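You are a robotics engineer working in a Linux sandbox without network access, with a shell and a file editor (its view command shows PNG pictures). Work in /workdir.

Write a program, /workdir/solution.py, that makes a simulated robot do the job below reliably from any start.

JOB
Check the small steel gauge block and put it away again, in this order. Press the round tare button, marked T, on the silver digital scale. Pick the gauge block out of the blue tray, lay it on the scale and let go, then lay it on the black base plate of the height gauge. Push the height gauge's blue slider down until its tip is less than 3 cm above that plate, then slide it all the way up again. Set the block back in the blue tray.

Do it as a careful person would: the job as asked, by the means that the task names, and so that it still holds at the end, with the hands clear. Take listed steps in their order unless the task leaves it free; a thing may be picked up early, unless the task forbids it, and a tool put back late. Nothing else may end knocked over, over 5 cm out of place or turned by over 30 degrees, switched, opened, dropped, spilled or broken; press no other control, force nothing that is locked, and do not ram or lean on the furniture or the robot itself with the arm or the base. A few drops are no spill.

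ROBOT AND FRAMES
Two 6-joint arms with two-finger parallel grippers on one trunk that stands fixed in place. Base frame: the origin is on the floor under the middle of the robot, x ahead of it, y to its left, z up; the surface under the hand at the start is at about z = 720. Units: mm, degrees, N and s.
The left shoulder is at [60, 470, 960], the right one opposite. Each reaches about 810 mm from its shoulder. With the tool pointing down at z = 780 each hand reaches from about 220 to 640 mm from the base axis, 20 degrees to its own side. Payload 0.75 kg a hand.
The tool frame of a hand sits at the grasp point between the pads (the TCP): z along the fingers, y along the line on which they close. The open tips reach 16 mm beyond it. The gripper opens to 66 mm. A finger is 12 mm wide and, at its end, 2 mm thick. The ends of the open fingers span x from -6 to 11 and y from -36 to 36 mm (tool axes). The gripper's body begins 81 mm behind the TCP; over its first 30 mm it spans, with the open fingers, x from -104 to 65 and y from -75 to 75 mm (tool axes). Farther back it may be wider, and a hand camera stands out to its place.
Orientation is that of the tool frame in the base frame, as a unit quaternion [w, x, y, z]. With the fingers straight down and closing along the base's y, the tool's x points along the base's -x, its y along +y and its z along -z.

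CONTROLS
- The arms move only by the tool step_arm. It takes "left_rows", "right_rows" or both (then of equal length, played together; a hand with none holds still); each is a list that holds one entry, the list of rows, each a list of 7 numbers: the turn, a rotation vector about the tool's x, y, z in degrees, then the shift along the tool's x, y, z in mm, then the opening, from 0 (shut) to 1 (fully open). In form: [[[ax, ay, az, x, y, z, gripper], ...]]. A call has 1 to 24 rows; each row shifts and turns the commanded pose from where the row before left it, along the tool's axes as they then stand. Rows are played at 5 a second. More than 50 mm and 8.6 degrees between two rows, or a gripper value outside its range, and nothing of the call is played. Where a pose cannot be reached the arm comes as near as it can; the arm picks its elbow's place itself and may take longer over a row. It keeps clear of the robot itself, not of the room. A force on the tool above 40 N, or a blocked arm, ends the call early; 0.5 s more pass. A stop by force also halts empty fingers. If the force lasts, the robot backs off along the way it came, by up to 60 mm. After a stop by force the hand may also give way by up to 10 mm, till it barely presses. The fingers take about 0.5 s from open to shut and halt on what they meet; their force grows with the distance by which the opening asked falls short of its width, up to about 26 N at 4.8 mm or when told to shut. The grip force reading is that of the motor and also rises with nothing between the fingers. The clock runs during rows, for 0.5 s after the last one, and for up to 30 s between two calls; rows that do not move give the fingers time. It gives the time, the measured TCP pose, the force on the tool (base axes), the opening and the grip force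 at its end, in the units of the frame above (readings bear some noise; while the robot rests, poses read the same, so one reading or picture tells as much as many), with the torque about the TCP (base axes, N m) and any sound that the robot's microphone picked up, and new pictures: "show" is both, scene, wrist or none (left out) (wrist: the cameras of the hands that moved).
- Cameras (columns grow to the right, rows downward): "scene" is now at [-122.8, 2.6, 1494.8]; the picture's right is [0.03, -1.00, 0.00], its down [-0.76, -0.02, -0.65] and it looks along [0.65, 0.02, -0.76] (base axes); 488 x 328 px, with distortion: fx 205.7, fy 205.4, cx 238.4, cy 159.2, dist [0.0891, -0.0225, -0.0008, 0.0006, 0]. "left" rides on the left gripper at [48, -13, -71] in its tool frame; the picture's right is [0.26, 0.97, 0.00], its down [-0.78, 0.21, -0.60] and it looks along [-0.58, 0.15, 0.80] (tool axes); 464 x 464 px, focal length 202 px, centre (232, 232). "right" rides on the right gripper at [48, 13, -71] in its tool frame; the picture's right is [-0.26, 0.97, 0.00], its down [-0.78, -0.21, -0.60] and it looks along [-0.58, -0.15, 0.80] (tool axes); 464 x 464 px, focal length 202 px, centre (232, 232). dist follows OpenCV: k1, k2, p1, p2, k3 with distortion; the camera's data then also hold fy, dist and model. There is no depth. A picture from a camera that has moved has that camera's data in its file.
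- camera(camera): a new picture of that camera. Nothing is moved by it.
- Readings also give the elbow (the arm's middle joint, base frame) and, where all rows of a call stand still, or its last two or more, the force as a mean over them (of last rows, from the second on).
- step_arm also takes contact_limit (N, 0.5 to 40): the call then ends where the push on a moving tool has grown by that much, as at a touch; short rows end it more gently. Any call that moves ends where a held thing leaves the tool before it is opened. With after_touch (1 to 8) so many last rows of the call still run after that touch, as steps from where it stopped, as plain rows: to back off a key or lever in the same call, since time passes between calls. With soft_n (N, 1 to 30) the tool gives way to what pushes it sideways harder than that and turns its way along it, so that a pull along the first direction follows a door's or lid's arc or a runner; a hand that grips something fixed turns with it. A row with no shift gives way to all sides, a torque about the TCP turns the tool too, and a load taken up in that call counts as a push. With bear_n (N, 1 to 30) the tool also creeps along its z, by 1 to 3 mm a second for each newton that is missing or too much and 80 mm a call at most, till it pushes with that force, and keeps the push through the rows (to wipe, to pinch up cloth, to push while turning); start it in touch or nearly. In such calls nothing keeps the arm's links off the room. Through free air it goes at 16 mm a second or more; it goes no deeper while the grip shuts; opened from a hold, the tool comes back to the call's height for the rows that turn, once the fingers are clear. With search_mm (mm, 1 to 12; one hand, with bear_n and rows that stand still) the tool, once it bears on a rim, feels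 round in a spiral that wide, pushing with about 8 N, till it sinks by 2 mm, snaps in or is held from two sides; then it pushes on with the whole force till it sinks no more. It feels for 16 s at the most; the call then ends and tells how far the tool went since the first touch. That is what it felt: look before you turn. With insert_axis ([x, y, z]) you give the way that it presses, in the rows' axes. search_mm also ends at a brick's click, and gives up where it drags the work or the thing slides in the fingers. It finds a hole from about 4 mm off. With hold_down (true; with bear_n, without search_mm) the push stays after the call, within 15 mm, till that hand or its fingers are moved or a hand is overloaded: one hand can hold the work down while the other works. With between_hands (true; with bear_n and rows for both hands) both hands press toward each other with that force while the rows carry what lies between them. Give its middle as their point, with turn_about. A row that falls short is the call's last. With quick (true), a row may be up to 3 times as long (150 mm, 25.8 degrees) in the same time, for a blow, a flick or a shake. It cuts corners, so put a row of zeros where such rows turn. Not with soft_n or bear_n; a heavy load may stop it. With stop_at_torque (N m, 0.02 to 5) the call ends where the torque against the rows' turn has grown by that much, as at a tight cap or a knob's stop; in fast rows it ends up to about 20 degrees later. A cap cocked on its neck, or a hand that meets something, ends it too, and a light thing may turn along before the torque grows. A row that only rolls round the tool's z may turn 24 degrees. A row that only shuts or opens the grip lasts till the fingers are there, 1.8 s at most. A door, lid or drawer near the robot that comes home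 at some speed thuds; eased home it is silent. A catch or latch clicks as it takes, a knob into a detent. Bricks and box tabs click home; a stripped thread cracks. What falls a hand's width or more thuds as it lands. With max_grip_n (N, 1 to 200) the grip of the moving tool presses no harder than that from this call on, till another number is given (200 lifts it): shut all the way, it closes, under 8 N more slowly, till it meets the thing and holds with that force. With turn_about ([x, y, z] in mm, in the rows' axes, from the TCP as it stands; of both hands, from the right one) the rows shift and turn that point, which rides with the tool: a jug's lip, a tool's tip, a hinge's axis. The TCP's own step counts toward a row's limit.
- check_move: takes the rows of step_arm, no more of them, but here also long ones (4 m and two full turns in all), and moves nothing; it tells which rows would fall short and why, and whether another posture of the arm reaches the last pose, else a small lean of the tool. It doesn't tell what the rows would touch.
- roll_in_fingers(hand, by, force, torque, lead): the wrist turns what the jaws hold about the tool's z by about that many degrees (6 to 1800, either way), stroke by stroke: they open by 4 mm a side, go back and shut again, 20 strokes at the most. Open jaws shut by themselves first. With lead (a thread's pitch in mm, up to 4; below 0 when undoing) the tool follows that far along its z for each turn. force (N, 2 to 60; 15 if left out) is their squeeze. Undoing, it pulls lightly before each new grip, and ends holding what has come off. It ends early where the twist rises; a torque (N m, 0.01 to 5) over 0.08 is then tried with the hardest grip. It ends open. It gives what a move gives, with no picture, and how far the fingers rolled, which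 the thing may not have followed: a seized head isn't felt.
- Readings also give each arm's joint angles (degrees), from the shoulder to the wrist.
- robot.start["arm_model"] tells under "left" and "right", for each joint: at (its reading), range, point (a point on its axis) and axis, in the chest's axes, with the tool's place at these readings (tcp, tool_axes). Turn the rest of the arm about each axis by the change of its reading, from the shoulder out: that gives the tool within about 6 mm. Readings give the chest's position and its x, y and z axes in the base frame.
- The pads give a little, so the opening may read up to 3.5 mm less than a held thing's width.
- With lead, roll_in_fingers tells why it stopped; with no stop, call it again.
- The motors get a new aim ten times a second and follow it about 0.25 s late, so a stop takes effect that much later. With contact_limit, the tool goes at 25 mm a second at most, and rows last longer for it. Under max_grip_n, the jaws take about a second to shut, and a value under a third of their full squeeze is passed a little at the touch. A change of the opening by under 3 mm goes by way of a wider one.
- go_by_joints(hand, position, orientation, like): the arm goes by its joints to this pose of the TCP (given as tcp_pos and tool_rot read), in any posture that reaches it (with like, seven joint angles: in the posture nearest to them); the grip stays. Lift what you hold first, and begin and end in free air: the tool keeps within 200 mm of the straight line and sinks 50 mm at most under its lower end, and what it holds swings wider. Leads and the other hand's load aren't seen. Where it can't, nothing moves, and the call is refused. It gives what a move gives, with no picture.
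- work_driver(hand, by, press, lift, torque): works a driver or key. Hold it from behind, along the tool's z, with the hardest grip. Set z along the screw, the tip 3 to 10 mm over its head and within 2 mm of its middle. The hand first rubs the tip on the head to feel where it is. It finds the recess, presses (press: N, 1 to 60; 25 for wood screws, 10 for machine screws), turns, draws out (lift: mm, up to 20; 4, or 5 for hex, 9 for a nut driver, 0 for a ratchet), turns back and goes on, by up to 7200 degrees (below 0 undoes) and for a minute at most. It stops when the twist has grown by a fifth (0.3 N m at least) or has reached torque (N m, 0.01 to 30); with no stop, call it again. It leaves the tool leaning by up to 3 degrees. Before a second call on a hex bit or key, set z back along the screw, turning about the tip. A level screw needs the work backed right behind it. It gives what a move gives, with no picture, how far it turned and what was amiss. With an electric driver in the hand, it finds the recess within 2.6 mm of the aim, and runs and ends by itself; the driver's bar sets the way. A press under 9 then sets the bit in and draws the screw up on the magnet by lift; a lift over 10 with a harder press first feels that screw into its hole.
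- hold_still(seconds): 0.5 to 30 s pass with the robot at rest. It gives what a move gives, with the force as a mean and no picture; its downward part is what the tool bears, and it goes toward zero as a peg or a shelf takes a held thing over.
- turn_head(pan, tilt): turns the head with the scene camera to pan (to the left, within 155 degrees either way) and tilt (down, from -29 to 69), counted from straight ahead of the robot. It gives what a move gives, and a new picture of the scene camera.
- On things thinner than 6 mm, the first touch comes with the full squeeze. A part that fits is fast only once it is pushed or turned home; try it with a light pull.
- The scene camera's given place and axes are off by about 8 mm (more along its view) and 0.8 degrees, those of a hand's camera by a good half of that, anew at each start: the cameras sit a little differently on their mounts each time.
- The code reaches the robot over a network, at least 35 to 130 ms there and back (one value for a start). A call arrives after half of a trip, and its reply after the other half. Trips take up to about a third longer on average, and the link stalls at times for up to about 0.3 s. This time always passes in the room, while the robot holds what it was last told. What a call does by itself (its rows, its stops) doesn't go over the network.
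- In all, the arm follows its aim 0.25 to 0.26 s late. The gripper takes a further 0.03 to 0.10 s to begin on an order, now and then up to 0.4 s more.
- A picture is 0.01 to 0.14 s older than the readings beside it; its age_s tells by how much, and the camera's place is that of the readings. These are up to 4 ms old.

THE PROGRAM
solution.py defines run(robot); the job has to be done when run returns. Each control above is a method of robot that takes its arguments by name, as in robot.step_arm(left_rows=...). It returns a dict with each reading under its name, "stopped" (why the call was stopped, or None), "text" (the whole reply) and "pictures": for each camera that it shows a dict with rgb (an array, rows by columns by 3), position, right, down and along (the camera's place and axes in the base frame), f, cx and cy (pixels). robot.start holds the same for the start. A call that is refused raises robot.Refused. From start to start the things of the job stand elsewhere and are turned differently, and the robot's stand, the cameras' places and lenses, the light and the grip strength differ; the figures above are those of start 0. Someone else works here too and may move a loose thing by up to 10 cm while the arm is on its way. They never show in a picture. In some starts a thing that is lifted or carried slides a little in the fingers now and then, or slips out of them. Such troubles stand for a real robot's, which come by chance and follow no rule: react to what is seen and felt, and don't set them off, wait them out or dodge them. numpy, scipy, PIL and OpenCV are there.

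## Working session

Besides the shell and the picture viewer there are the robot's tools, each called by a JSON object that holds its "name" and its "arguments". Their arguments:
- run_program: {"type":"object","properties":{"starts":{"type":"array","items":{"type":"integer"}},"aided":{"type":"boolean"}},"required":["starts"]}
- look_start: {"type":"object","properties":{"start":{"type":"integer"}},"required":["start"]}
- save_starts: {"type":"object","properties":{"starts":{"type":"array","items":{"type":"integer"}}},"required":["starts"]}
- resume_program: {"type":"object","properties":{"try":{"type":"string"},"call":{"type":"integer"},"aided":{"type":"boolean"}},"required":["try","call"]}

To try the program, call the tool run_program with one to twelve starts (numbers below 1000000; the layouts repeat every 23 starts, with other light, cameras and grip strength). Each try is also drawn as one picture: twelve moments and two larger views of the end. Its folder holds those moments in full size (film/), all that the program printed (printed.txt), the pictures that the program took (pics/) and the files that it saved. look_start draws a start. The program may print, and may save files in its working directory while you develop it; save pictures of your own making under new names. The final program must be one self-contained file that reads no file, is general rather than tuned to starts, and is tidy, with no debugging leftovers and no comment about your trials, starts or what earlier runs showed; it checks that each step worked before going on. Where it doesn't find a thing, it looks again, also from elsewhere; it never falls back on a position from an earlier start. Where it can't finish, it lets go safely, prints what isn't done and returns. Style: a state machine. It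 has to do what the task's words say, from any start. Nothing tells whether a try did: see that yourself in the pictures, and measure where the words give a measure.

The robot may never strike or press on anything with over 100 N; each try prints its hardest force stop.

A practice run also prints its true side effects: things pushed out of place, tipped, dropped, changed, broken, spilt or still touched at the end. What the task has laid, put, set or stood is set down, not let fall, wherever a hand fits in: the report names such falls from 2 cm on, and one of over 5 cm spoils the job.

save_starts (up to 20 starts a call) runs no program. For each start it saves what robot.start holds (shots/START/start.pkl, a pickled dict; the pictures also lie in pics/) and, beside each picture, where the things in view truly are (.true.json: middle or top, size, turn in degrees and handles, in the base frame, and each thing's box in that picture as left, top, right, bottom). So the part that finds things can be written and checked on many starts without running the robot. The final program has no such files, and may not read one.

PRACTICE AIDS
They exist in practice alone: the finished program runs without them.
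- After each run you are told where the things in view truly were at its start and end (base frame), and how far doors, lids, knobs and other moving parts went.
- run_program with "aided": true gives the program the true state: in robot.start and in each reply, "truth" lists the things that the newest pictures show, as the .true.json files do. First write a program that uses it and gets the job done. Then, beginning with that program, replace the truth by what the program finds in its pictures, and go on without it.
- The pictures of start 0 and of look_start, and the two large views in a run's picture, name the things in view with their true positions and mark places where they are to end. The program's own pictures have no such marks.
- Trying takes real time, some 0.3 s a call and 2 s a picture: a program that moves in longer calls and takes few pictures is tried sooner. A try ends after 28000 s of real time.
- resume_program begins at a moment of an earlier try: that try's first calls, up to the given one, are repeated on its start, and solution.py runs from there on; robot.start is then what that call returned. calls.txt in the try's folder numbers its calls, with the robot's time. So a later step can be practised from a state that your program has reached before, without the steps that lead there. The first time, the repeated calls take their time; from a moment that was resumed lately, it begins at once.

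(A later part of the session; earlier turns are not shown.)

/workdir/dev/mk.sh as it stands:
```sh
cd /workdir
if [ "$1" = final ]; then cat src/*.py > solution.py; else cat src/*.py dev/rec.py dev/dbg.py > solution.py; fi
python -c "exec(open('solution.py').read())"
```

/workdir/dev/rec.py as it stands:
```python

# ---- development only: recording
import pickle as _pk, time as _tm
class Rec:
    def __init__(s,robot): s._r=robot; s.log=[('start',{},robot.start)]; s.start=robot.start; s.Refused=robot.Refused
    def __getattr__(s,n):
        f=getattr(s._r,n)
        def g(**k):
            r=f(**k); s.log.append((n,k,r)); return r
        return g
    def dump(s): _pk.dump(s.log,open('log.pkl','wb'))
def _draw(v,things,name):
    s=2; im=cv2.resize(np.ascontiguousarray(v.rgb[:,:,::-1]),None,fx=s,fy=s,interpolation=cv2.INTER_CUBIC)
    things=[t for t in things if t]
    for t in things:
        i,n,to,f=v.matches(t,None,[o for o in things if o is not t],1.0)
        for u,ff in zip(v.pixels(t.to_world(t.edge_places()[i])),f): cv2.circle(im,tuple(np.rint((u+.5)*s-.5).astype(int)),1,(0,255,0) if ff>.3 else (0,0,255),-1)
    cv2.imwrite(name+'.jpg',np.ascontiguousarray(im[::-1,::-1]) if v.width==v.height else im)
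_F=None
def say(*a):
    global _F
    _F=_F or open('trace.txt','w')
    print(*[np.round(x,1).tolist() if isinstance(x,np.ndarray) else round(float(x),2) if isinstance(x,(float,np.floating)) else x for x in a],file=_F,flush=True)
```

{"name": "run_program", "arguments": {"starts": [0,5,18,20]}}

```text
start 0: the program ran to its end; ended at 430 s after 251 calls; force stops 0; side effects: none; picture: runs/025_start0/film.png
truly, at the start (base frame, mm): digital scale tare button middle [432.0, -85.0, 739.0], slid to -0.0 (shut 0.0, open 2.0); gauge block middle [398.0, 150.0, 728.0], turned -90.0 degrees; digital scale pan top [536.0, -30.0, 738.0], turned -90.0 degrees; height gauge plate top [566.0, 250.0, 760.0], turned -90.0 degrees; gauge slider middle [653.0, 247.0, 908.0], slid to 1.5 (shut 0.0, open 90.0); parts tray top [398.0, 150.0, 724.0], turned 0.0 degrees; parts tray middle [398.0, 150.0, 737.0], turned 0.0 degrees; height gauge middle [593.0, 250.0, 858.0], turned -90.0 degrees; digital scale middle [518.0, -30.0, 729.0], turned -90.0 degrees
truly, at the end (base frame, mm): digital scale tare button middle [432.0, -85.0, 739.0], slid to -0.0 (shut 0.0, open 2.0); gauge block middle [395.0, 158.0, 728.0], turned -3.0 degrees; digital scale pan top [536.0, -30.0, 738.0], turned -90.0 degrees; height gauge plate top [566.0, 250.0, 760.0], turned -90.0 degrees; gauge slider middle [653.0, 247.0, 908.0], slid to 1.7 (shut 0.0, open 90.0); parts tray top [398.0, 150.0, 724.0], turned 0.0 degrees
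truly, parts that move: digital scale tare button slides from 0 (shut) to 2 (open) mm: -0 at the start, -0 to -0 on the way, -0 at the end; gauge slider slides from 0 (shut) to 90 (open) mm: 1.5 at the start, 1.5 to 1.7 on the way, 1.7 at the end
Could not pick up the block: the block has moved.
The job is done.

start 5: the program ran to its end; ended at 451 s after 279 calls; force stops 0; side effects: none; picture: runs/025_start5/film.png
truly, at the start (base frame, mm): digital scale tare button middle [322.0, -371.0, 739.0], slid to -0.0 (shut 0.0, open 2.0); gauge block middle [464.0, -181.0, 728.0], turned -135.0 degrees; digital scale pan top [434.0, -406.0, 738.0], turned -135.0 degrees; height gauge plate top [653.0, -229.0, 760.0], turned -135.0 degrees; gauge slider middle [713.0, -293.0, 908.0], slid to 1.5 (shut 0.0, open 90.0); parts tray top [464.0, -181.0, 724.0], turned -45.0 degrees; milled part middle [735.0, 571.0, 946.0], turned -135.0 degrees; digital scale middle [422.0, -393.0, 729.0], turned -135.0 degrees; milled part middle [819.0, 486.0, 976.0], turned -135.0 degrees
truly, at the end (base frame, mm): digital scale tare button middle [322.0, -371.0, 739.0], slid to -0.0 (shut 0.0, open 2.0); gauge block middle [480.0, -170.0, 728.0], turned 136.0 degrees; digital scale pan top [434.0, -406.0, 738.0], turned -135.0 degrees; height gauge plate top [653.0, -229.0, 760.0], turned -135.0 degrees; gauge slider middle [713.0, -293.0, 908.0], slid to 1.8 (shut 0.0, open 90.0); parts tray top [469.0, -176.0, 724.0], turned -45.0 degrees; digital scale middle [422.0, -393.0, 729.0], turned -135.0 degrees; aluminium blank middle [475.0, -595.0, 732.0], turned -132.0 degrees
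truly, parts that move: digital scale tare button slides from 0 (shut) to 2 (open) mm: -0 at the start, -0 to -0 on the way, -0 at the end; gauge slider slides from 0 (shut) to 90 (open) mm: 1.5 at the start, 1.5 to 1.8 on the way, 1.8 at the end
Could not check where the block lies: no hand can get at a place to look from.
The job is done.

start 18: the program ran to its end; ended at 422 s after 251 calls; force stops 0; side effects: none; picture: runs/025_start18/film.png
truly, at the start (base frame, mm): digital scale tare button middle [384.0, -141.0, 739.0], slid to -0.0 (shut 0.0, open 2.0); gauge block middle [350.0, 94.0, 728.0], turned -90.0 degrees; digital scale pan top [488.0, -86.0, 738.0], turned -90.0 degrees; height gauge plate top [518.0, 194.0, 760.0], turned -90.0 degrees; gauge slider middle [605.0, 191.0, 908.0], slid to 1.5 (shut 0.0, open 90.0); parts tray top [350.0, 94.0, 724.0], turned 0.0 degrees; digital scale middle [470.0, -86.0, 729.0], turned -90.0 degrees; parts tray middle [350.0, 94.0, 737.0], turned 0.0 degrees; height gauge middle [545.0, 194.0, 858.0], turned -90.0 degrees
truly, at the end (base frame, mm): digital scale tare button middle [384.0, -141.0, 739.0], slid to -0.0 (shut 0.0, open 2.0); gauge block middle [349.0, 87.0, 728.0], turned 89.0 degrees; digital scale pan top [488.0, -86.0, 738.0], turned -90.0 degrees; height gauge plate top [518.0, 194.0, 760.0], turned -90.0 degrees; gauge slider middle [605.0, 191.0, 908.0], slid to 1.8 (shut 0.0, open 90.0); parts tray top [347.0, 95.0, 724.0], turned 1.0 degrees; wiping cloth middle [555.0, 530.0, 730.0], turned -87.0 degrees
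truly, parts that move: digital scale tare button slides from 0 (shut) to 2 (open) mm: -0 at the start, -0 to -0 on the way, -0 at the end; gauge slider slides from 0 (shut) to 90 (open) mm: 1.5 at the start, 1.5 to 1.8 on the way, 1.8 at the end
The job is done.

start 20: the program ran to its end; ended at 415 s after 245 calls; force stops 0; side effects: none; picture: runs/025_start20/film.png
truly, at the start (base frame, mm): digital scale tare button middle [324.0, -35.0, 739.0], slid to -0.0 (shut 0.0, open 2.0); gauge block middle [290.0, 200.0, 728.0], turned -90.0 degrees; digital scale pan top [428.0, 20.0, 738.0], turned -90.0 degrees; height gauge plate top [458.0, 300.0, 760.0], turned -90.0 degrees; gauge slider middle [545.0, 297.0, 908.0], slid to 1.5 (shut 0.0, open 90.0); parts tray top [290.0, 200.0, 724.0], turned 0.0 degrees; parts tray middle [290.0, 200.0, 737.0], turned 0.0 degrees; height gauge middle [485.0, 300.0, 858.0], turned -90.0 degrees; milled part middle [650.0, -260.0, 732.0], turned -94.0 degrees
truly, at the end (base frame, mm): digital scale tare button middle [324.0, -35.0, 739.0], slid to -0.0 (shut 0.0, open 2.0); gauge block middle [286.0, 213.0, 728.0], turned -82.0 degrees; digital scale pan top [428.0, 20.0, 738.0], turned -90.0 degrees; height gauge plate top [458.0, 300.0, 760.0], turned -90.0 degrees; gauge slider middle [545.0, 297.0, 908.0], slid to 1.8 (shut 0.0, open 90.0); parts tray top [288.0, 202.0, 724.0], turned 1.0 degrees; height gauge middle [485.0, 300.0, 858.0], turned -90.0 degrees
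truly, parts that move: digital scale tare button slides from 0 (shut) to 2 (open) mm: -0 at the start, -0 to -0 on the way, -0 at the end; gauge slider slides from 0 (shut) to 90 (open) mm: 1.5 at the start, 1.5 to 1.8 on the way, 1.8 at the end
The job is done.
```

```bash
cd /workdir; python dev/sum.py 025; for r in 025_start0 025_start5; do grep -v '^   #' runs/$r/trace.txt | grep -E 'TURN|plan_pull|^==|!!|fb|sink' | cut -c1-140 | head -70; done
```

```text
025_start0 430s |find |pick |seek s+0n |lay s-3 |check |pick 17sbL2.47 18fbL2.47 !!the block has moved!! F35 |pick 20fbL2.73 21fbL2.71 22fbL2.69 s+1n |lay s+1 |check 26fbL2.68 |tip 28fbL2.5 29fbL2.52 s-0 |check |pick s-0n |lay s-1 |check 42fbL2.55 |tip 44fbL2.6 45fbL2.54 s+2 |check |pick s+1n |lay s+0 |check |pick s-2n |lay s-4 |check 66fbL2.68 |tip 68fbL2.52 69fbL2.53 s-1 |check |clear
025_start5 452s |find |pick |seek s+1n |lay s-6 |check 13fbL2.53 |tip 15fbL2.57 16fbL2.66 s+3 |check |pick s-0n |lay s+2 |check |pick s-0n |lay s-4 |check 37fbL2.63 |tip 39fbL2.68 40fbL2.63 s+2 |check |pick s-1n |lay s-0 |check |pick s+1n |lay s-4 |check !!no hand can get at a place to look from!! |pick 61fbL2.69 62fbL2.58 63fbL2.62 s-1n |lay 65trX s-1 |check 68fbL2.59 |tip 70fbL2.63 71fbL2.64 s+2 |check |clear
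025_start18 422s |find |pick |seek s-0n |lay s-4 |check 13fbL1.66 |tip 15fbL1.65 16fbL1.67 s+2 19fb.42 |check 21fb.42 |pick s+1n |lay s-1 |check |pick s+1 |lay s-2 |check 37fbL1.63 |tip 39fbL1.65 40fbL1.7 s+1 |check |pick s+0n |lay s-0 |check |pick s-0 |lay s-6 |check 61fbL1.69 |tip 63fbL1.66 64fbL1.65 s-0 |check |clear
025_start20 415s |find |pick |seek s+1 |lay s-3 |check 13fbL1.56 |tip 15fbL1.66 16fbL1.68 s+2 |check |pick s-3n |lay s+1 |check |pick s+0n |lay s-5 |check 37fbL1.7 |tip 39fbL1.66 40fbL1.68 s+2 |check |pick s+0n |lay s+1 |check |pick s+0n |lay s-1 |check 61fbL1.68 |tip 63fbL1.6 64fbL1.63 s+0 |check |clear
== find 0 call 0
== pick 1 call 5
== seek_block 1 call 5
  TURN 2.19 left -42 2 40.0
  07fb OK 0 0.69 0.75 [396.7, 154.0, 724.0] 3.49 0.0 lv [-1.2, -0.3, 1.2] tray 0.5s
  08fb OK 0 0.75 0.75 [398.7, 154.8, 724.0] 2.5 0.0 lv [-1.1, -0.3, 1.2] tray 0.4s
  09fb OK 0 0.77 0.63 [399.3, 155.7, 724.0] 2.59 0.0 lv [-1.0, -0.2, 1.3] tray 0.4s
  sink None miss [-0.5, -0.1, 0.2]
== lay 1 call 21
  sink 7.0 miss [1.1, -1.0, -3.3]
== check 1 call 38
  14fb OK 0 0.47 0.75 [555.4, -33.2, 738.0] 154.57 0.0 lv [0.8, -1.1, 2.5] scale 4.9s
== pick 2 call 41
  16fb OK 0 0.6 0.75 [557.1, -33.8, 738.0] 155.97 0.0 lv [1.1, -0.7, 2.6] scale 0.5s
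  18fb OK 2 0.47 0.75 [540.7, -29.9, 738.0] 66.63 0.0 lv [1.1, -0.7, 2.6] scale 5.9s
!! the block has moved
== recover 2 call 46
== pick 2 call 49
  20fb OK 2 0.73 0.75 [542.8, -29.6, 738.0] 67.64 0.0 lv [0.9, -0.8, 5.6] scale 0.2s
  21fb OK 2 0.71 0.75 [540.5, -30.8, 738.0] 67.03 0.0 lv [0.7, -0.7, 2.9] scale 0.8s
  22fb OK 2 0.69 0.71 [539.8, -30.0, 738.0] 70.35 0.0 lv [0.8, -0.7, 1.8] scale 0.4s
  sink None miss [0.0, -0.2, 0.8]
== lay 2 call 65
  sink 4.7 miss [0.4, -1.4, 0.6]
== check 2 call 79
  26fb OK 2 0.68 0.75 [402.2, 150.1, 724.0] 0.92 0.0 lv [1.3, 0.0, -0.9] tray 0.9s
== tip 2 call 82
  plan_pull left -40.0 3 [-0.4, 27.5, 0.0] 1.3s
  28fb OK 2 0.5 0.75 [393.3, 146.0, 724.0] -5.46 0.0 lv [-0.1, -0.5, -1.1] tray 0.2s
  29fb OK 2 0.52 0.75 [394.5, 148.6, 724.0] -2.14 0.0 lv [0.1, -0.5, -0.3] tray 1.0s
  sink 8.1 miss [1.2, -0.8, -0.2]
  32fb OK 0 0.77 0.75 [396.8, 139.4, 724.0] 84.95 0.0 lv [-1.8, -0.7, 0.5] tray 5.6s
== check 2 call 103
  34fb OK 0 0.77 0.75 [403.9, 137.1, 724.0] 84.87 0.0 lv [-1.0, -2.3, 3.7] tray 0.4s
== pick 3 call 105
  TURN 9.86 left -37 0 40.0
  36fb OK 0 0.75 0.75 [402.4, 149.6, 724.0] 85.24 0.0 lv [2.3, 0.5, -0.1] tray 0.3s
  37fb OK 0 0.83 0.63 [402.2, 150.8, 724.0] 85.67 0.0 lv [2.3, 0.3, -2.0] tray 0.9s
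  38fb OK 0 0.84 0.63 [402.9, 150.3, 724.0] 85.64 0.0 lv [2.2, 0.1, -2.1] tray 0.8s
  sink None miss [2.0, 0.2, -0.1]
== lay 3 call 120
  sink 3.7 miss [0.9, 0.3, -1.3]
== check 3 call 136
  42fb OK 2 0.55 0.75 [566.4, 257.6, 760.0] -70.84 0.0 lv [1.3, -0.7, 4.2] gauge 0.6s
== tip 3 call 139
  plan_pull left 0.0 30 [-26.0, -9.0, 0.0] 1.0s
  44fb OK 2 0.6 0.75 [568.5, 256.0, 760.0] -72.66 0.0 lv [1.4, -0.1, 5.1] gauge 0.2s
  45fb OK 2 0.54 0.75 [568.4, 254.8, 760.0] -71.93 0.0 lv [1.4, -0.1, 2.7] gauge 0.6s
  sink 7.6 miss [1.1, 0.2, 2.4]
  48fb OK 0 0.58 0.75 [566.4, 254.0, 760.0] 16.54 0.0 lv [1.4, -0.0, 7.4] gauge 6.2s
== check 3 call 159
  50fb OK 0 0.7 0.75 [563.9, 255.0, 760.0] 16.21 0.0 lv [1.4, 0.0, 9.2] gauge 0.6s
== pick 4 call 161
  52fb OK 0 0.75 0.75 [563.8, 253.5, 760.0] 16.02 0.0 lv [1.6, -0.7, 2.0] gauge 0.5s
  53fb OK 0 0.73 0.75 [565.1, 252.2, 760.0] 16.52 0.0 lv [1.4, -0.5, 2.4] gauge 0.9s
  54fb OK 0 0.69 0.75 [564.7, 252.0, 760.0] 16.76 0.0 lv [1.2, -0.3, 1.8] gauge 1.0s
  sink None miss [-3.5, 1.5, 0.7]
== lay 4 call 173
  sink 7.1 miss [0.8, -0.3, 0.2]
== check 4 call 189
  58fb OK 0 0.68 0.75 [379.5, 156.2, 724.0] 2.48 0.0 lv [0.8, -1.3, 2.6] tray 0.5s
== pick 5 call 192
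  TURN 17.47 left -37 2 40.0
  60fb OK 0 0.69 0.75 [379.4, 157.5, 724.0] 2.04 0.0 lv [0.3, 0.0, 2.3] tray 0.7s
  61fb OK 0 0.76 0.63 [381.7, 155.7, 724.0] 2.18 0.0 lv [0.4, 0.0, 1.8] tray 0.7s
  62fb OK 0 0.79 0.63 [382.3, 156.2, 724.0] 2.48 0.0 lv [0.6, 0.0, 1.6] tray 1.4s
  sink None miss [0.6, 0.4, -1.7]
== lay 5 call 208
  sink 7.0 miss [2.4, -0.0, -4.3]
== check 5 call 225
== find 0 call 0
== pick 1 call 5
== seek_block 1 call 5
  TURN 8.85 right -42 0 40.0
  07fb OK 0 0.69 0.58 [460.8, -167.3, 724.0] 138.16 0.0 lv [-0.6, 0.8, 2.0] tray 0.5s
  08fb OK 0 0.73 0.75 [459.0, -170.4, 724.0] 138.42 0.0 lv [-0.6, 0.9, 2.2] tray 0.6s
  09fb OK 0 0.76 0.75 [459.2, -170.4, 724.0] 138.26 0.0 lv [-0.6, 1.0, 2.9] tray 0.6s
  sink None miss [-0.1, -1.1, 0.9]
== lay 1 call 19
  sink 2.1 miss [0.7, 0.6, -5.7]
== check 1 call 36
  13fb OK 2 0.53 0.75 [430.8, -403.3, 738.0] -15.41 0.0 lv [2.8, 1.3, 5.8] scale 0.5s
== tip 1 call 39
  plan_pull right 20.0 3 [-7.3, -26.5, 0.0] 1.2s
  15fb OK 2 0.57 0.75 [438.3, -397.9, 738.0] -10.46 0.0 lv [-0.1, 2.1, 2.5] scale 0.5s
  16fb OK 2 0.66 0.75 [437.6, -399.3, 738.0] -13.58 0.0 lv [-0.3, 2.3, 2.7] scale 0.9s
  sink 3.2 miss [0.8, -0.4, 3.4]
  19fb OK 0 0.56 0.75 [437.2, -408.7, 738.0] 77.58 0.0 lv [0.4, 2.2, 1.5] scale 4.8s
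== check 1 call 56
  21fb OK 0 0.54 0.75 [437.0, -408.5, 738.0] 81.35 0.0 lv [0.5, 2.6, 2.7] scale 0.5s
== pick 2 call 58
  23fb OK 0 0.56 0.75 [435.6, -410.6, 738.0] 78.25 0.0 lv [0.8, 2.5, 0.8] scale 0.5s
  24fb OK 0 0.63 0.75 [435.5, -411.3, 738.0] 77.41 0.0 lv [0.8, 2.6, -1.0] scale 0.4s
  25fb OK 0 0.65 0.75 [435.4, -411.1, 738.0] 78.06 0.0 lv [0.8, 2.7, 0.3] scale 0.4s
  sink None miss [-1.3, -0.7, -0.0]
== lay 2 call 72
  sink 7.1 miss [1.3, 2.1, 2.3]
== check 2 call 88
  29fb OK 0 0.74 0.75 [467.1, -177.0, 724.0] -43.14 0.0 lv [-0.6, 2.2, 0.2] tray 0.6s
== pick 3 call 91
  TURN 7.23 right -42 2 40.0
  31fb OK 0 0.73 0.75 [463.5, -172.4, 724.0] -42.04 0.0 lv [-1.3, 1.6, 3.0] tray 0.5s
  32fb OK 0 0.77 0.75 [462.2, -174.8, 724.0] -42.22 0.0 lv [-1.3, 1.7, 3.0] tray 0.7s
  33fb OK 0 0.79 0.75 [462.4, -174.5, 724.0] -42.2 0.0 lv [-1.3, 1.9, 3.4] tray 0.7s
  sink None miss [0.1, 0.7, -0.4]
== lay 3 call 107
  sink 5.2 miss [1.3, 0.7, -4.0]
== check 3 call 125
  37fb OK 2 0.63 0.58 [653.4, -214.9, 760.0] -92.54 0.0 lv [-0.3, 1.3, -1.4] gauge 0.5s
== tip 3 call 128
  plan_pull right 0.0 36 [-27.5, 1.2, 0.0] 0.7s
  39fb OK 2 0.68 0.75 [657.1, -218.0, 760.0] -90.73 0.0 lv [-0.1, 2.2, -0.9] gauge 0.5s
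  40fb OK 2 0.63 0.75 [656.6, -223.0, 760.0] -88.68 0.0 lv [-0.2, 2.3, -2.3] gauge 0.5s
  sink 6.1 miss [1.2, -0.7, 2.4]
  43fb OK 0 0.57 0.75 [650.3, -214.7, 760.0] 3.3 0.0 lv [-0.3, 2.0, -0.2] gauge 5.5s
== check 3 call 147
  45fb OK 0 0.72 0.75 [650.1, -210.1, 760.0] 4.05 0.0 lv [-0.4, 2.3, 2.3] gauge 0.6s
== pick 4 call 149
  47fb OK 0 0.74 0.75 [650.0, -220.3, 760.0] 1.91 0.0 lv [-0.4, 2.9, -2.2] gauge 0.2s
  48fb OK 0 0.75 0.75 [650.4, -223.7, 760.0] 1.99 0.0 lv [-0.4, 3.0, -3.0] gauge 0.7s
  49fb OK 0 0.68 0.75 [649.4, -222.4, 760.0] 2.59 0.0 lv [-0.3, 3.1, -3.6] gauge 1.0s
  sink None miss [-0.5, -1.5, -1.3]
== lay 4 call 163
  sink 5.0 miss [2.0, 1.7, -0.2]
== check 4 call 179
  53fb OK 0 0.66 0.58 [456.5, -149.7, 724.0] -40.93 0.0 lv [-1.3, 1.0, 1.5] tray 0.2s
== pick 5 call 182
  TURN 22.83 right -37 2 40.0
  55fb OK 0 0.69 0.75 [454.4, -149.7, 724.0] -40.84 0.0 lv [-1.4, 1.6, 1.7] tray 0.5s
  56fb OK 0 0.77 0.63 [453.2, -152.2, 724.0] -41.5 0.0 lv [-1.5, 1.6, 1.3] tray 0.4s
  57fb OK 0 0.8 0.63 [453.7, -151.8, 724.0] -41.73 0.0 lv [-1.5, 1.7, 2.3] tray 0.4s
  sink None miss [0.0, -0.2, 1.0]
== lay 5 call 196
  sink 6.7 miss [1.0, 1.4, -4.5]
== check 5 call 214
!! no hand can get at a place to look from
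== recover 5 call 214
== pick 5 call 215
  61fb OK 2 0.69 0.75 [474.0, -164.3, 724.0] -41.92 0.0 lv [-0.1, 2.1, -0.3] tray 0.6s
  62fb OK 2 0.58 0.75 [474.2, -167.0, 724.0] -40.76 0.0 lv [-0.4, 2.2, -0.1] tray 0.6s
```

```bash
cd /workdir; sh dev/mk.sh; df -h /workdir | tail -1
```

```text
/dev/vda        252G  4.9G   77G   6% /
```

{"name": "run_program", "arguments": {"starts": [70,71,72,73,74,75,76,77,78,79,80,81]}}

```text
start 70: the program ran to its end; ended at 268 s after 155 calls; force stops 0; side effects: none; picture: runs/026_start70/film.png
truly, at the start (base frame, mm): digital scale tare button middle [334.0, -150.0, 739.0], slid to -0.0 (shut 0.0, open 2.0); gauge block middle [300.0, 85.0, 728.0], turned -90.0 degrees; digital scale pan top [438.0, -95.0, 738.0], turned -90.0 degrees; height gauge plate top [468.0, 185.0, 760.0], turned -90.0 degrees; gauge slider middle [555.0, 182.0, 908.0], slid to 1.5 (shut 0.0, open 90.0); parts tray top [300.0, 85.0, 724.0], turned 0.0 degrees; parts tray middle [300.0, 85.0, 737.0], turned 0.0 degrees; digital scale middle [420.0, -95.0, 729.0], turned -90.0 degrees; height gauge middle [495.0, 185.0, 858.0], turned -90.0 degrees
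truly, at the end (base frame, mm): digital scale tare button middle [334.0, -150.0, 739.0], slid to -0.0 (shut 0.0, open 2.0); gauge block middle [299.0, 85.0, 728.0], turned -90.0 degrees; digital scale pan top [438.0, -95.0, 738.0], turned -90.0 degrees; height gauge plate top [468.0, 185.0, 760.0], turned -90.0 degrees; gauge slider middle [555.0, 182.0, 909.0], slid to 0.1 (shut 0.0, open 90.0); parts tray top [300.0, 85.0, 724.0], turned 0.0 degrees; wiping cloth middle [505.0, 580.0, 730.0], turned -87.0 degrees
truly, parts that move: digital scale tare button slides from 0 (shut) to 2 (open) mm: -0 at the start, -0 to 2 on the way, -0 at the end; gauge slider slides from 0 (shut) to 90 (open) mm: 1.5 at the start, -0 to 73 on the way, 0.1 at the end
The job is done.

start 71: the program ran to its end; ended at 354 s after 189 calls; force stops 0; side effects: none; picture: runs/026_start71/film.png
truly, at the start (base frame, mm): digital scale tare button middle [450.0, -35.0, 739.0], slid to -0.0 (shut 0.0, open 2.0); gauge block middle [416.0, 200.0, 728.0], turned -90.0 degrees; digital scale pan top [554.0, 20.0, 738.0], turned -90.0 degrees; height gauge plate top [584.0, 300.0, 760.0], turned -90.0 degrees; gauge slider middle [671.0, 297.0, 908.0], slid to 1.5 (shut 0.0, open 90.0); parts tray top [416.0, 200.0, 724.0], turned 0.0 degrees; parts tray middle [416.0, 200.0, 737.0], turned 0.0 degrees; digital scale middle [536.0, 20.0, 729.0], turned -90.0 degrees; height gauge middle [611.0, 300.0, 858.0], turned -90.0 degrees
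truly, at the end (base frame, mm): gauge block middle [421.0, 199.0, 728.0], turned -91.0 degrees; digital scale pan top [554.0, 20.0, 738.0], turned -90.0 degrees; height gauge plate top [585.0, 300.0, 760.0], turned -90.0 degrees; gauge slider middle [672.0, 297.0, 909.0], slid to 0.1 (shut 0.0, open 90.0); parts tray top [416.0, 201.0, 724.0], turned 0.0 degrees
truly, parts that move: digital scale tare button slides from 0 (shut) to 2 (open) mm: -0 at the start, -0 to 2 on the way, -0 at the end; gauge slider slides from 0 (shut) to 90 (open) mm: 1.5 at the start, -0 to 79 on the way, 0.1 at the end
Could not pick up the block: the block slipped out of the fingers.
Could not pick up the block: the block has moved.
The job is done.

start 72: the program ran to its end; ended at 342 s after 179 calls; force stops 0; side effects: none; picture: runs/026_start72/film.png
truly, at the start (base frame, mm): digital scale tare button middle [384.0, -40.0, 739.0], slid to -0.0 (shut 0.0, open 2.0); gauge block middle [350.0, 195.0, 728.0], turned -90.0 degrees; digital scale pan top [488.0, 15.0, 738.0], turned -90.0 degrees; height gauge plate top [518.0, 295.0, 760.0], turned -90.0 degrees; gauge slider middle [605.0, 292.0, 908.0], slid to 1.5 (shut 0.0, open 90.0); parts tray top [350.0, 195.0, 724.0], turned 0.0 degrees; digital scale middle [470.0, 15.0, 729.0], turned -90.0 degrees; parts tray middle [350.0, 195.0, 737.0], turned 0.0 degrees
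truly, at the end (base frame, mm): digital scale tare button middle [384.0, -40.0, 739.0], slid to -0.0 (shut 0.0, open 2.0); gauge block middle [351.0, 201.0, 728.0], turned -91.0 degrees; digital scale pan top [488.0, 15.0, 738.0], turned -90.0 degrees; height gauge plate top [518.0, 295.0, 760.0], turned -90.0 degrees; gauge slider middle [605.0, 292.0, 909.0], slid to 0.1 (shut 0.0, open 90.0); parts tray top [350.0, 195.0, 724.0], turned 0.0 degrees
truly, parts that move: digital scale tare button slides from 0 (shut) to 2 (open) mm: -0 at the start, -0 to 2 on the way, -0 at the end; gauge slider slides from 0 (shut) to 90 (open) mm: 1.5 at the start, -0 to 76.5 on the way, 0.1 at the end
Could not pick up the block: the block was not where it had been.
The job is done.

start 73: the program ran to its end; ended at 265 s after 155 calls; force stops 0; side effects: none; picture: runs/026_start73/film.png
truly, at the start (base frame, mm): digital scale tare button middle [364.0, -35.0, 739.0], slid to -0.0 (shut 0.0, open 2.0); gauge block middle [330.0, 200.0, 728.0], turned -90.0 degrees; digital scale pan top [468.0, 20.0, 738.0], turned -90.0 degrees; height gauge plate top [498.0, 300.0, 760.0], turned -90.0 degrees; gauge slider middle [585.0, 297.0, 908.0], slid to 1.5 (shut 0.0, open 90.0); parts tray top [330.0, 200.0, 724.0], turned 0.0 degrees; digital scale middle [450.0, 20.0, 729.0], turned -90.0 degrees; parts tray middle [330.0, 200.0, 737.0], turned 0.0 degrees; height gauge middle [525.0, 300.0, 858.0], turned -90.0 degrees
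truly, at the end (base frame, mm): gauge block middle [333.0, 198.0, 728.0], turned -91.0 degrees; digital scale pan top [468.0, 20.0, 738.0], turned -90.0 degrees; height gauge plate top [498.0, 300.0, 760.0], turned -90.0 degrees; gauge slider middle [585.0, 297.0, 909.0], slid to 0.1 (shut 0.0, open 90.0); parts tray top [330.0, 200.0, 724.0], turned 0.0 degrees
truly, parts that move: digital scale tare button slides from 0 (shut) to 2 (open) mm: -0 at the start, -0 to 2 on the way, -0 at the end; gauge slider slides from 0 (shut) to 90 (open) mm: 1.5 at the start, -0 to 76.1 on the way, 0.1 at the end
The job is done.

start 74: the program ran to its end; ended at 253 s after 157 calls; force stops 0; side effects: none; picture: runs/026_start74/film.png
truly, at the start (base frame, mm): digital scale tare button middle [322.0, -371.0, 739.0], slid to -0.0 (shut 0.0, open 2.0); gauge block middle [464.0, -181.0, 728.0], turned -135.0 degrees; digital scale pan top [434.0, -406.0, 738.0], turned -135.0 degrees; height gauge plate top [653.0, -229.0, 760.0], turned -135.0 degrees; gauge slider middle [713.0, -293.0, 908.0], slid to 1.5 (shut 0.0, open 90.0); parts tray top [464.0, -181.0, 724.0], turned -45.0 degrees; digital scale middle [421.0, -393.0, 729.0], turned -135.0 degrees
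truly, at the end (base frame, mm): digital scale tare button middle [322.0, -371.0, 739.0], slid to -0.0 (shut 0.0, open 2.0); gauge block middle [463.0, -182.0, 728.0], turned -136.0 degrees; digital scale pan top [434.0, -406.0, 738.0], turned -135.0 degrees; height gauge plate top [654.0, -229.0, 760.0], turned -134.0 degrees; gauge slider middle [714.0, -293.0, 909.0], slid to 0.1 (shut 0.0, open 90.0); parts tray top [464.0, -181.0, 724.0], turned -45.0 degrees; digital scale middle [421.0, -393.0, 729.0], turned -135.0 degrees; aluminium blank middle [474.0, -595.0, 732.0], turned -132.0 degrees
truly, parts that move: digital scale tare button slides from 0 (shut) to 2 (open) mm: -0 at the start, -0 to 2 on the way, -0 at the end; gauge slider slides from 0 (shut) to 90 (open) mm: 1.5 at the start, -0 to 80 on the way, 0.1 at the end
The job is done.

start 75: the program ran to its end; ended at 280 s after 161 calls; force stops 0; side effects: none; picture: runs/026_start75/film.png
truly, at the start (base frame, mm): digital scale tare button middle [434.0, 86.0, 739.0], slid to -0.0 (shut 0.0, open 2.0); gauge block middle [400.0, 321.0, 728.0], turned -90.0 degrees; digital scale pan top [538.0, 141.0, 738.0], turned -90.0 degrees; height gauge plate top [568.0, 421.0, 760.0], turned -90.0 degrees; gauge slider middle [655.0, 418.0, 908.0], slid to 1.5 (shut 0.0, open 90.0); parts tray top [400.0, 321.0, 724.0], turned 0.0 degrees; parts tray middle [400.0, 321.0, 737.0], turned 0.0 degrees
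truly, at the end (base frame, mm): gauge block middle [421.0, 320.0, 728.0], turned -72.0 degrees; digital scale pan top [538.0, 141.0, 738.0], turned -90.0 degrees; height gauge plate top [568.0, 421.0, 760.0], turned -90.0 degrees; gauge slider middle [655.0, 418.0, 909.0], slid to 0.1 (shut 0.0, open 90.0); parts tray top [400.0, 321.0, 724.0], turned 0.0 degrees; parts tray middle [400.0, 321.0, 737.0], turned 0.0 degrees
truly, parts that move: digital scale tare button slides from 0 (shut) to 2 (open) mm: -0 at the start, -0 to 2 on the way, -0 at the end; gauge slider slides from 0 (shut) to 90 (open) mm: 1.5 at the start, -0 to 76.4 on the way, 0.1 at the end
The job is done.

start 76: the program ran to its end; ended at 287 s after 173 calls; force stops 0; side effects: none; picture: runs/026_start76/film.png
truly, at the start (base frame, mm): digital scale tare button middle [334.0, -187.0, 739.0], slid to -0.0 (shut 0.0, open 2.0); gauge block middle [300.0, 48.0, 728.0], turned -90.0 degrees; digital scale pan top [438.0, -132.0, 738.0], turned -90.0 degrees; height gauge plate top [468.0, 148.0, 760.0], turned -90.0 degrees; gauge slider middle [555.0, 145.0, 908.0], slid to 1.5 (shut 0.0, open 90.0); parts tray top [300.0, 48.0, 724.0], turned 0.0 degrees; parts tray middle [300.0, 48.0, 737.0], turned 0.0 degrees; digital scale middle [420.0, -132.0, 729.0], turned -90.0 degrees; height gauge middle [495.0, 148.0, 858.0], turned -90.0 degrees
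truly, at the end (base frame, mm): digital scale tare button middle [334.0, -187.0, 739.0], slid to -0.0 (shut 0.0, open 2.0); gauge block middle [288.0, 50.0, 728.0], turned -92.0 degrees; digital scale pan top [438.0, -132.0, 738.0], turned -90.0 degrees; height gauge plate top [468.0, 148.0, 760.0], turned -90.0 degrees; gauge slider middle [555.0, 145.0, 909.0], slid to 0.1 (shut 0.0, open 90.0); parts tray top [288.0, 45.0, 724.0], turned 1.0 degrees; wiping cloth middle [505.0, 480.0, 730.0], turned -87.0 degrees
truly, parts that move: digital scale tare button slides from 0 (shut) to 2 (open) mm: -0 at the start, -0 to 2 on the way, -0 at the end; gauge slider slides from 0 (shut) to 90 (open) mm: 1.5 at the start, -0 to 73.6 on the way, 0.1 at the end
The job is done.

start 77: the program ran to its end; ended at 287 s after 161 calls; force stops 0; side effects: none; picture: runs/026_start77/film.png
truly, at the start (base frame, mm): digital scale tare button middle [384.0, -156.0, 739.0], slid to -0.0 (shut 0.0, open 2.0); gauge block middle [350.0, 79.0, 728.0], turned -90.0 degrees; digital scale pan top [488.0, -101.0, 738.0], turned -90.0 degrees; height gauge plate top [518.0, 179.0, 760.0], turned -90.0 degrees; gauge slider middle [605.0, 176.0, 908.0], slid to 1.5 (shut 0.0, open 90.0); parts tray top [350.0, 79.0, 724.0], turned 0.0 degrees; parts tray middle [350.0, 79.0, 737.0], turned 0.0 degrees; height gauge middle [545.0, 179.0, 858.0], turned -90.0 degrees; digital scale middle [470.0, -101.0, 729.0], turned -90.0 degrees
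truly, at the end (base frame, mm): digital scale tare button middle [384.0, -156.0, 739.0], slid to -0.0 (shut 0.0, open 2.0); gauge block middle [342.0, 76.0, 728.0], turned -91.0 degrees; digital scale pan top [488.0, -101.0, 738.0], turned -90.0 degrees; height gauge plate top [518.0, 179.0, 760.0], turned -90.0 degrees; gauge slider middle [605.0, 176.0, 908.0], slid to 1.6 (shut 0.0, open 90.0); parts tray top [350.0, 79.0, 724.0], turned 0.0 degrees
truly, parts that move: digital scale tare button slides from 0 (shut) to 2 (open) mm: -0 at the start, -0 to 2 on the way, -0 at the end; gauge slider slides from 0 (shut) to 90 (open) mm: 1.5 at the start, -0 to 78 on the way, 1.6 at the end
The job is done.

start 78: the program ran to its end; ended at 301 s after 174 calls; force stops 0; side effects: none; picture: runs/026_start78/film.png
truly, at the start (base frame, mm): digital scale tare button middle [384.0, -149.0, 739.0], slid to -0.0 (shut 0.0, open 2.0); gauge block middle [350.0, 86.0, 728.0], turned -90.0 degrees; digital scale pan top [488.0, -94.0, 738.0], turned -90.0 degrees; height gauge plate top [518.0, 186.0, 760.0], turned -90.0 degrees; gauge slider middle [605.0, 183.0, 908.0], slid to 1.5 (shut 0.0, open 90.0); parts tray top [350.0, 86.0, 724.0], turned 0.0 degrees; parts tray middle [350.0, 86.0, 737.0], turned 0.0 degrees; digital scale middle [470.0, -94.0, 729.0], turned -90.0 degrees; height gauge middle [545.0, 186.0, 858.0], turned -90.0 degrees
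truly, at the end (base frame, mm): digital scale tare button middle [384.0, -149.0, 739.0], slid to -0.0 (shut 0.0, open 2.0); gauge block middle [329.0, 86.0, 728.0], turned -90.0 degrees; digital scale pan top [488.0, -94.0, 738.0], turned -90.0 degrees; height gauge plate top [518.0, 186.0, 760.0], turned -90.0 degrees; gauge slider middle [605.0, 183.0, 909.0], slid to 0.1 (shut 0.0, open 90.0); parts tray top [349.0, 86.0, 724.0], turned 0.0 degrees
truly, parts that move: digital scale tare button slides from 0 (shut) to 2 (open) mm: -0 at the start, -0 to 2 on the way, -0 at the end; gauge slider slides from 0 (shut) to 90 (open) mm: 1.5 at the start, -0 to 75.5 on the way, 0.1 at the end
Could not pick up the block: the block has moved.
The job is done.

start 79: the program ran to its end; ended at 313 s after 180 calls; force stops 0; side effects: none; picture: runs/026_start79/film.png
truly, at the start (base frame, mm): digital scale tare button middle [443.0, 170.0, 739.0], slid to -0.0 (shut 0.0, open 2.0); gauge block middle [253.0, 313.0, 728.0], turned -45.0 degrees; digital scale pan top [478.0, 283.0, 738.0], turned -45.0 degrees; height gauge plate top [301.0, 502.0, 760.0], turned -45.0 degrees; gauge slider middle [365.0, 561.0, 908.0], slid to 1.5 (shut 0.0, open 90.0); parts tray top [253.0, 313.0, 724.0], turned 45.0 degrees; height gauge middle [320.0, 521.0, 858.0], turned -45.0 degrees; digital scale middle [465.0, 270.0, 729.0], turned -45.0 degrees; parts tray middle [253.0, 313.0, 737.0], turned 45.0 degrees; chip brush middle [525.0, 500.0, 728.0], turned -39.0 degrees
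truly, at the end (base frame, mm): gauge block middle [255.0, 309.0, 728.0], turned -46.0 degrees; digital scale pan top [478.0, 283.0, 738.0], turned -45.0 degrees; height gauge plate top [301.0, 502.0, 760.0], turned -45.0 degrees; gauge slider middle [365.0, 562.0, 909.0], slid to 0.1 (shut 0.0, open 90.0); parts tray top [253.0, 312.0, 724.0], turned 45.0 degrees; height gauge middle [320.0, 521.0, 858.0], turned -45.0 degrees; parts tray middle [253.0, 312.0, 737.0], turned 45.0 degrees; chip brush middle [525.0, 500.0, 728.0], turned -39.0 degrees
truly, parts that move: digital scale tare button slides from 0 (shut) to 2 (open) mm: -0 at the start, -0 to 2 on the way, -0 at the end; gauge slider slides from 0 (shut) to 90 (open) mm: 1.5 at the start, -0 to 71 on the way, 0.1 at the end
Could not pick up the block: the block slipped out of the fingers.
The job is done.

start 80: the program ran to its end; ended at 317 s after 188 calls; force stops 0; side effects: none; picture: runs/026_start80/film.png
truly, at the start (base frame, mm): digital scale tare button middle [434.0, -33.0, 739.0], slid to -0.0 (shut 0.0, open 2.0); gauge block middle [400.0, 202.0, 728.0], turned -90.0 degrees; digital scale pan top [538.0, 22.0, 738.0], turned -90.0 degrees; height gauge plate top [568.0, 302.0, 760.0], turned -90.0 degrees; gauge slider middle [655.0, 299.0, 908.0], slid to 1.5 (shut 0.0, open 90.0); parts tray top [400.0, 202.0, 724.0], turned 0.0 degrees; parts tray middle [400.0, 202.0, 737.0], turned 0.0 degrees; height gauge middle [595.0, 302.0, 858.0], turned -90.0 degrees; digital scale middle [520.0, 22.0, 729.0], turned -90.0 degrees
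truly, at the end (base frame, mm): gauge block middle [387.0, 199.0, 728.0], turned -90.0 degrees; digital scale pan top [538.0, 22.0, 738.0], turned -90.0 degrees; height gauge plate top [568.0, 302.0, 760.0], turned -90.0 degrees; gauge slider middle [655.0, 299.0, 909.0], slid to 0.1 (shut 0.0, open 90.0); parts tray top [400.0, 202.0, 724.0], turned 0.0 degrees; milled part middle [356.0, 873.0, 1007.0], turned -90.0 degrees
truly, parts that move: digital scale tare button slides from 0 (shut) to 2 (open) mm: -0 at the start, -0 to 1.8 on the way, -0 at the end; gauge slider slides from 0 (shut) to 90 (open) mm: 1.5 at the start, -0 to 81.2 on the way, 0.1 at the end
Could not pick up the block: the block has moved.
The job is done.

start 81: the program ran to its end; ended at 273 s after 159 calls; force stops 0; side effects: none; picture: runs/026_start81/film.png
truly, at the start (base frame, mm): digital scale tare button middle [434.0, 65.0, 739.0], slid to -0.0 (shut 0.0, open 2.0); gauge block middle [400.0, 300.0, 728.0], turned -90.0 degrees; digital scale pan top [538.0, 120.0, 738.0], turned -90.0 degrees; height gauge plate top [568.0, 400.0, 760.0], turned -90.0 degrees; gauge slider middle [655.0, 397.0, 908.0], slid to 1.5 (shut 0.0, open 90.0); parts tray top [400.0, 300.0, 724.0], turned 0.0 degrees
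truly, at the end (base frame, mm): digital scale tare button middle [434.0, 65.0, 739.0], slid to -0.0 (shut 0.0, open 2.0); gauge block middle [414.0, 302.0, 728.0], turned 90.0 degrees; digital scale pan top [538.0, 120.0, 738.0], turned -90.0 degrees; height gauge plate top [568.0, 400.0, 760.0], turned -90.0 degrees; gauge slider middle [655.0, 397.0, 909.0], slid to 0.0 (shut 0.0, open 90.0); parts tray top [400.0, 300.0, 724.0], turned 0.0 degrees; parts tray middle [400.0, 300.0, 737.0], turned 0.0 degrees
truly, parts that move: digital scale tare button slides from 0 (shut) to 2 (open) mm: -0 at the start, -0 to 2 on the way, -0 at the end; gauge slider slides from 0 (shut) to 90 (open) mm: 1.5 at the start, -0 to 71.8 on the way, 0 at the end
The job is done.
```

```bash
cd /workdir; python dev/sum.py 026; grep -A40 '== slide_up' runs/026_start77/trace.txt | cut -c1-170 | head -32
```

```text
026_start70 268s |find |tare s+0 |pick |seek s-1n |lay s+0 |check 16fb.44 |pick s-1n |lay s+3 |check |DN |UP |pick s+1n |lay s-0 |check |clear
026_start71 354s |find 03ov.44 |tare s-0 |pick |seek s-2n !!the block slipped out of the fingers!! |pick |seek s-0n |lay s+1 |check 22fb.38 |pick !!the block has moved!! |pick s-2n |lay s+4 |check |DN |UP |pick s+0n |lay s+1 |check |clear
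026_start72 342s |find |tare s+0 |pick |seek s-1n |lay s+1 |check |pick 18fb.41 20fbX !!the block was not where it had been!! |pick |seek s-0n |lay 28tr.39 s+4 |check |DN |UP |pick s-3n |lay s+3 |check |clear
026_start73 265s |find 03ov.43 |tare s-1 |pick |seek s-0n |lay s+0 |check |pick s+0n |lay s+2 |check |DN |UP |pick s+1n |lay s+3 |check |clear
026_start74 253s |find |tare s-2 |pick |seek s+1n |lay s+2 |check |pick s+1n |lay s+2 |check |DN |UP |pick s-1n |lay s+2 |check |clear
026_start75 280s |find 03ov.44 |tare s-1 |pick |seek s+1n |lay s+1 |check |pick 18fb.4 s-1n |lay s+2 |check |DN |UP |pick s-0n |lay s+2 |check |clear
026_start76 287s |find 03ov.44 |tare s+1 |pick |seek s-0n |lay s+0 |check |pick s-2n |lay s+5 |check |DN |UP |pick s-3n |lay s+1 |check |clear
026_start77 287s |find |tare s-1 |pick |seek s-1n |lay s-1 |check |pick s-1n |lay s+3 |check |DN |UP |pick s-2n |lay s+0 |check |clear
026_start78 301s |find |tare s-2 |pick |seek s+0n |lay s-1 |check |pick 20fb.39 !!the block has moved!! |pick s-0n |lay s+2 |check |DN |UP |pick s-0n |lay s+0 |check |clear
026_start79 313s |find |tare s-0 |pick |seek s-0n |lay s+0 |check |pick s+0n !!the block slipped out of the fingers!! |pick |seek s+0n |lay s+1 |check |DN |UP |pick s-1n |lay 42trX s-3 |check |clear
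026_start80 317s |find |tare s-0 |pick |seek s-2n |lay s+1 |check |pick s-0n |lay s+0 |check |DN |UP |pick 34fb.43 !!the block has moved!! |pick s+0n |lay s+1 |check |clear
026_start81 272s |find |tare s+0 |pick |seek s+1n |lay s+1 |check |pick s-1n |lay s+1 |check |DN |UP |pick s+1n |lay s+0 |check |clear
== slide_up 5 call 107
   #108 l 208.8 0 [604.2, 122.1, 835.5] miss  F [1.2, 0.8, 3.8] w 30.0 0.5 j 60.0
   #109 l 210.3 4 [602.3, 119.1, 848.2] miss [-2.3, -0.5, -8.7] F [4.1, -2.1, -0.5] w 30.8 2.7 j 60.3
   #110 l 212.0 4 [600.1, 118.0, 864.1] miss [-4.3, -1.6, -7.4] F [-10.5, 10.6, 0.0] w 30.9 3.3 j 60.7
   #111 l 213.6 4 [601.8, 117.0, 885.2] miss [-2.5, -2.5, -1.0] F [-8.8, 5.7, -0.3] w 30.9 3.0 j 60.7
   #112 l 215.0 3 [604.1, 117.0, 900.7] miss [-0.1, -2.5, -0.2] F [2.0, -7.8, -3.2] w 30.9 3.1 j 60.7
   #113 l 216.3 3 [603.5, 118.5, 915.2] miss [-0.7, -1.0, -0.6] F [-13.1, 12.6, 1.1] w 30.9 3.2 j 60.8
   #114 l 217.3 1 [604.1, 119.2, 918.9] miss [-0.1, -0.3, -1.6] F [-0.6, -4.7, -3.3] w 30.8 2.7 j 60.8
   #115 l 218.3 1 [603.8, 119.3, 921.9] miss [-0.4, -0.2, -1.5] F [-10.6, 8.6, -1.4] w 31.5 4.0 j 60.8
   #116 l 219.3 1 [603.9, 119.3, 921.9] miss [-0.3, -0.2, -1.5] F [-13.2, 8.7, -2.2] w 31.5 4.2 j 60.8
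   #117 l 220.3 1 [603.8, 119.5, 921.8] miss [-0.1, 0.2, 5.9] F [-8.1, 3.3, 0.5] w 31.4 3.9 j 61.0
   #118 l 221.2 1 [605.2, 121.4, 921.3] miss [1.4, 1.9, 5.5] F [-12.3, 8.8, 3.1] w 30.7 1.6 j 61.2
   #119 l 222.8 0 [607.7, 124.3, 924.7] miss  F [-12.8, 12.5, 5.4] w 65.4 0.2 j 61.3
   #120 l 224.2 3 [602.3, 121.7, 918.1] miss [4.6, 4.6, 7.3] F [-1.7, 3.2, 3.5] w 65.4 0.0 j 61.8
   #121 l 225.6 3 [591.4, 114.0, 911.1] miss [1.2, -0.4, 0.9] F [5.0, -5.3, 3.0] w 65.4 0.0 j 61.8
   #122 l 226.7 2 [580.9, 111.9, 898.4] miss [-0.8, 0.5, -11.2] F [9.7, -10.7, -4.5] w 65.4 0.1 j 61.8
   #123 l 227.9 2 [570.1, 108.0, 895.1] miss [-0.4, 0.7, -13.5] F [14.7, -18.1, -10.8] w 65.4 0.0 j 61.8
   #124 l 229.5 4 [547.6, 99.4, 906.3] miss [-0.3, 0.2, -0.5] F [14.4, -19.3, -11.8] w 65.4 0.1 j 59.4
   #125 l 230.3 0 [547.5, 99.5, 906.5] miss  F [13.7, -17.2, -11.2] w 65.4 0.0 j 59.3
  30sl OK gauge 0.51 0.39 [548.4, 176.5, 720.0] -1.32 0.22 lv [-1.3, 3.1, -2.7]  0.9s
== pick 6 call 125
  carry 2.13 left 25 2 44.0
   #126 l 236.2 14 [445.4, 185.2, 904.6] miss [-2.0, -1.2, 4.5] F [10.4, -10.7, -3.1] w 65.4 0.0 j 15.6
   #127 l 236.9 0 [445.3, 185.4, 904.6] miss  F [9.4, -10.1, -3.0] w 65.4 0.1 j 15.6
  31sv OK gauge 0.55 0.6 [548.8, 179.9, 720.0] -0.67 0.88 lv [-2.3, 1.2, 7.7]  1.3s
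  32fb OK 0 0.68 0.75 [502.8, 179.0, 760.0] -189.78 0.0 lv [-2.2, 1.3, 4.4] gauge 0.5s
   #128 l 240.4 4 [502.3, 178.2, 845.0] miss [0.3, -1.0, 14.7] F [-12.4, 8.8, 2.7] w 43.7 0.0 j 30.5
   #129 l 241.3 1 [502.9, 178.4, 830.1] miss [0.9, -0.8, -0.2] F [-12.2, 10.0, 1.9] w 43.7 0.0 j 32.6
   #130 l 242.1 0 [503.1, 178.3, 830.2] miss  F [-12.1, 10.3, 1.7] w 43.7 0.0 j 32.6
  33fb OK 0 0.68 0.75 [502.6, 179.0, 760.0] -189.98 0.0 lv [-2.3, 1.2, 2.0] gauge 0.7s
   #131 l 244.0 2 [504.9, 176.7, 802.6] miss [3.1, -2.4, 4.3] F [2.5, -2.4, 6.0] w 43.7 0.1 j 35.7
   #132 l 245.1 1 [501.7, 179.3, 798.2] miss [-0.1, 0.2, -0.1] F [1.4, -2.4, 4.9] w 43.7 0.1 j 35.8
```

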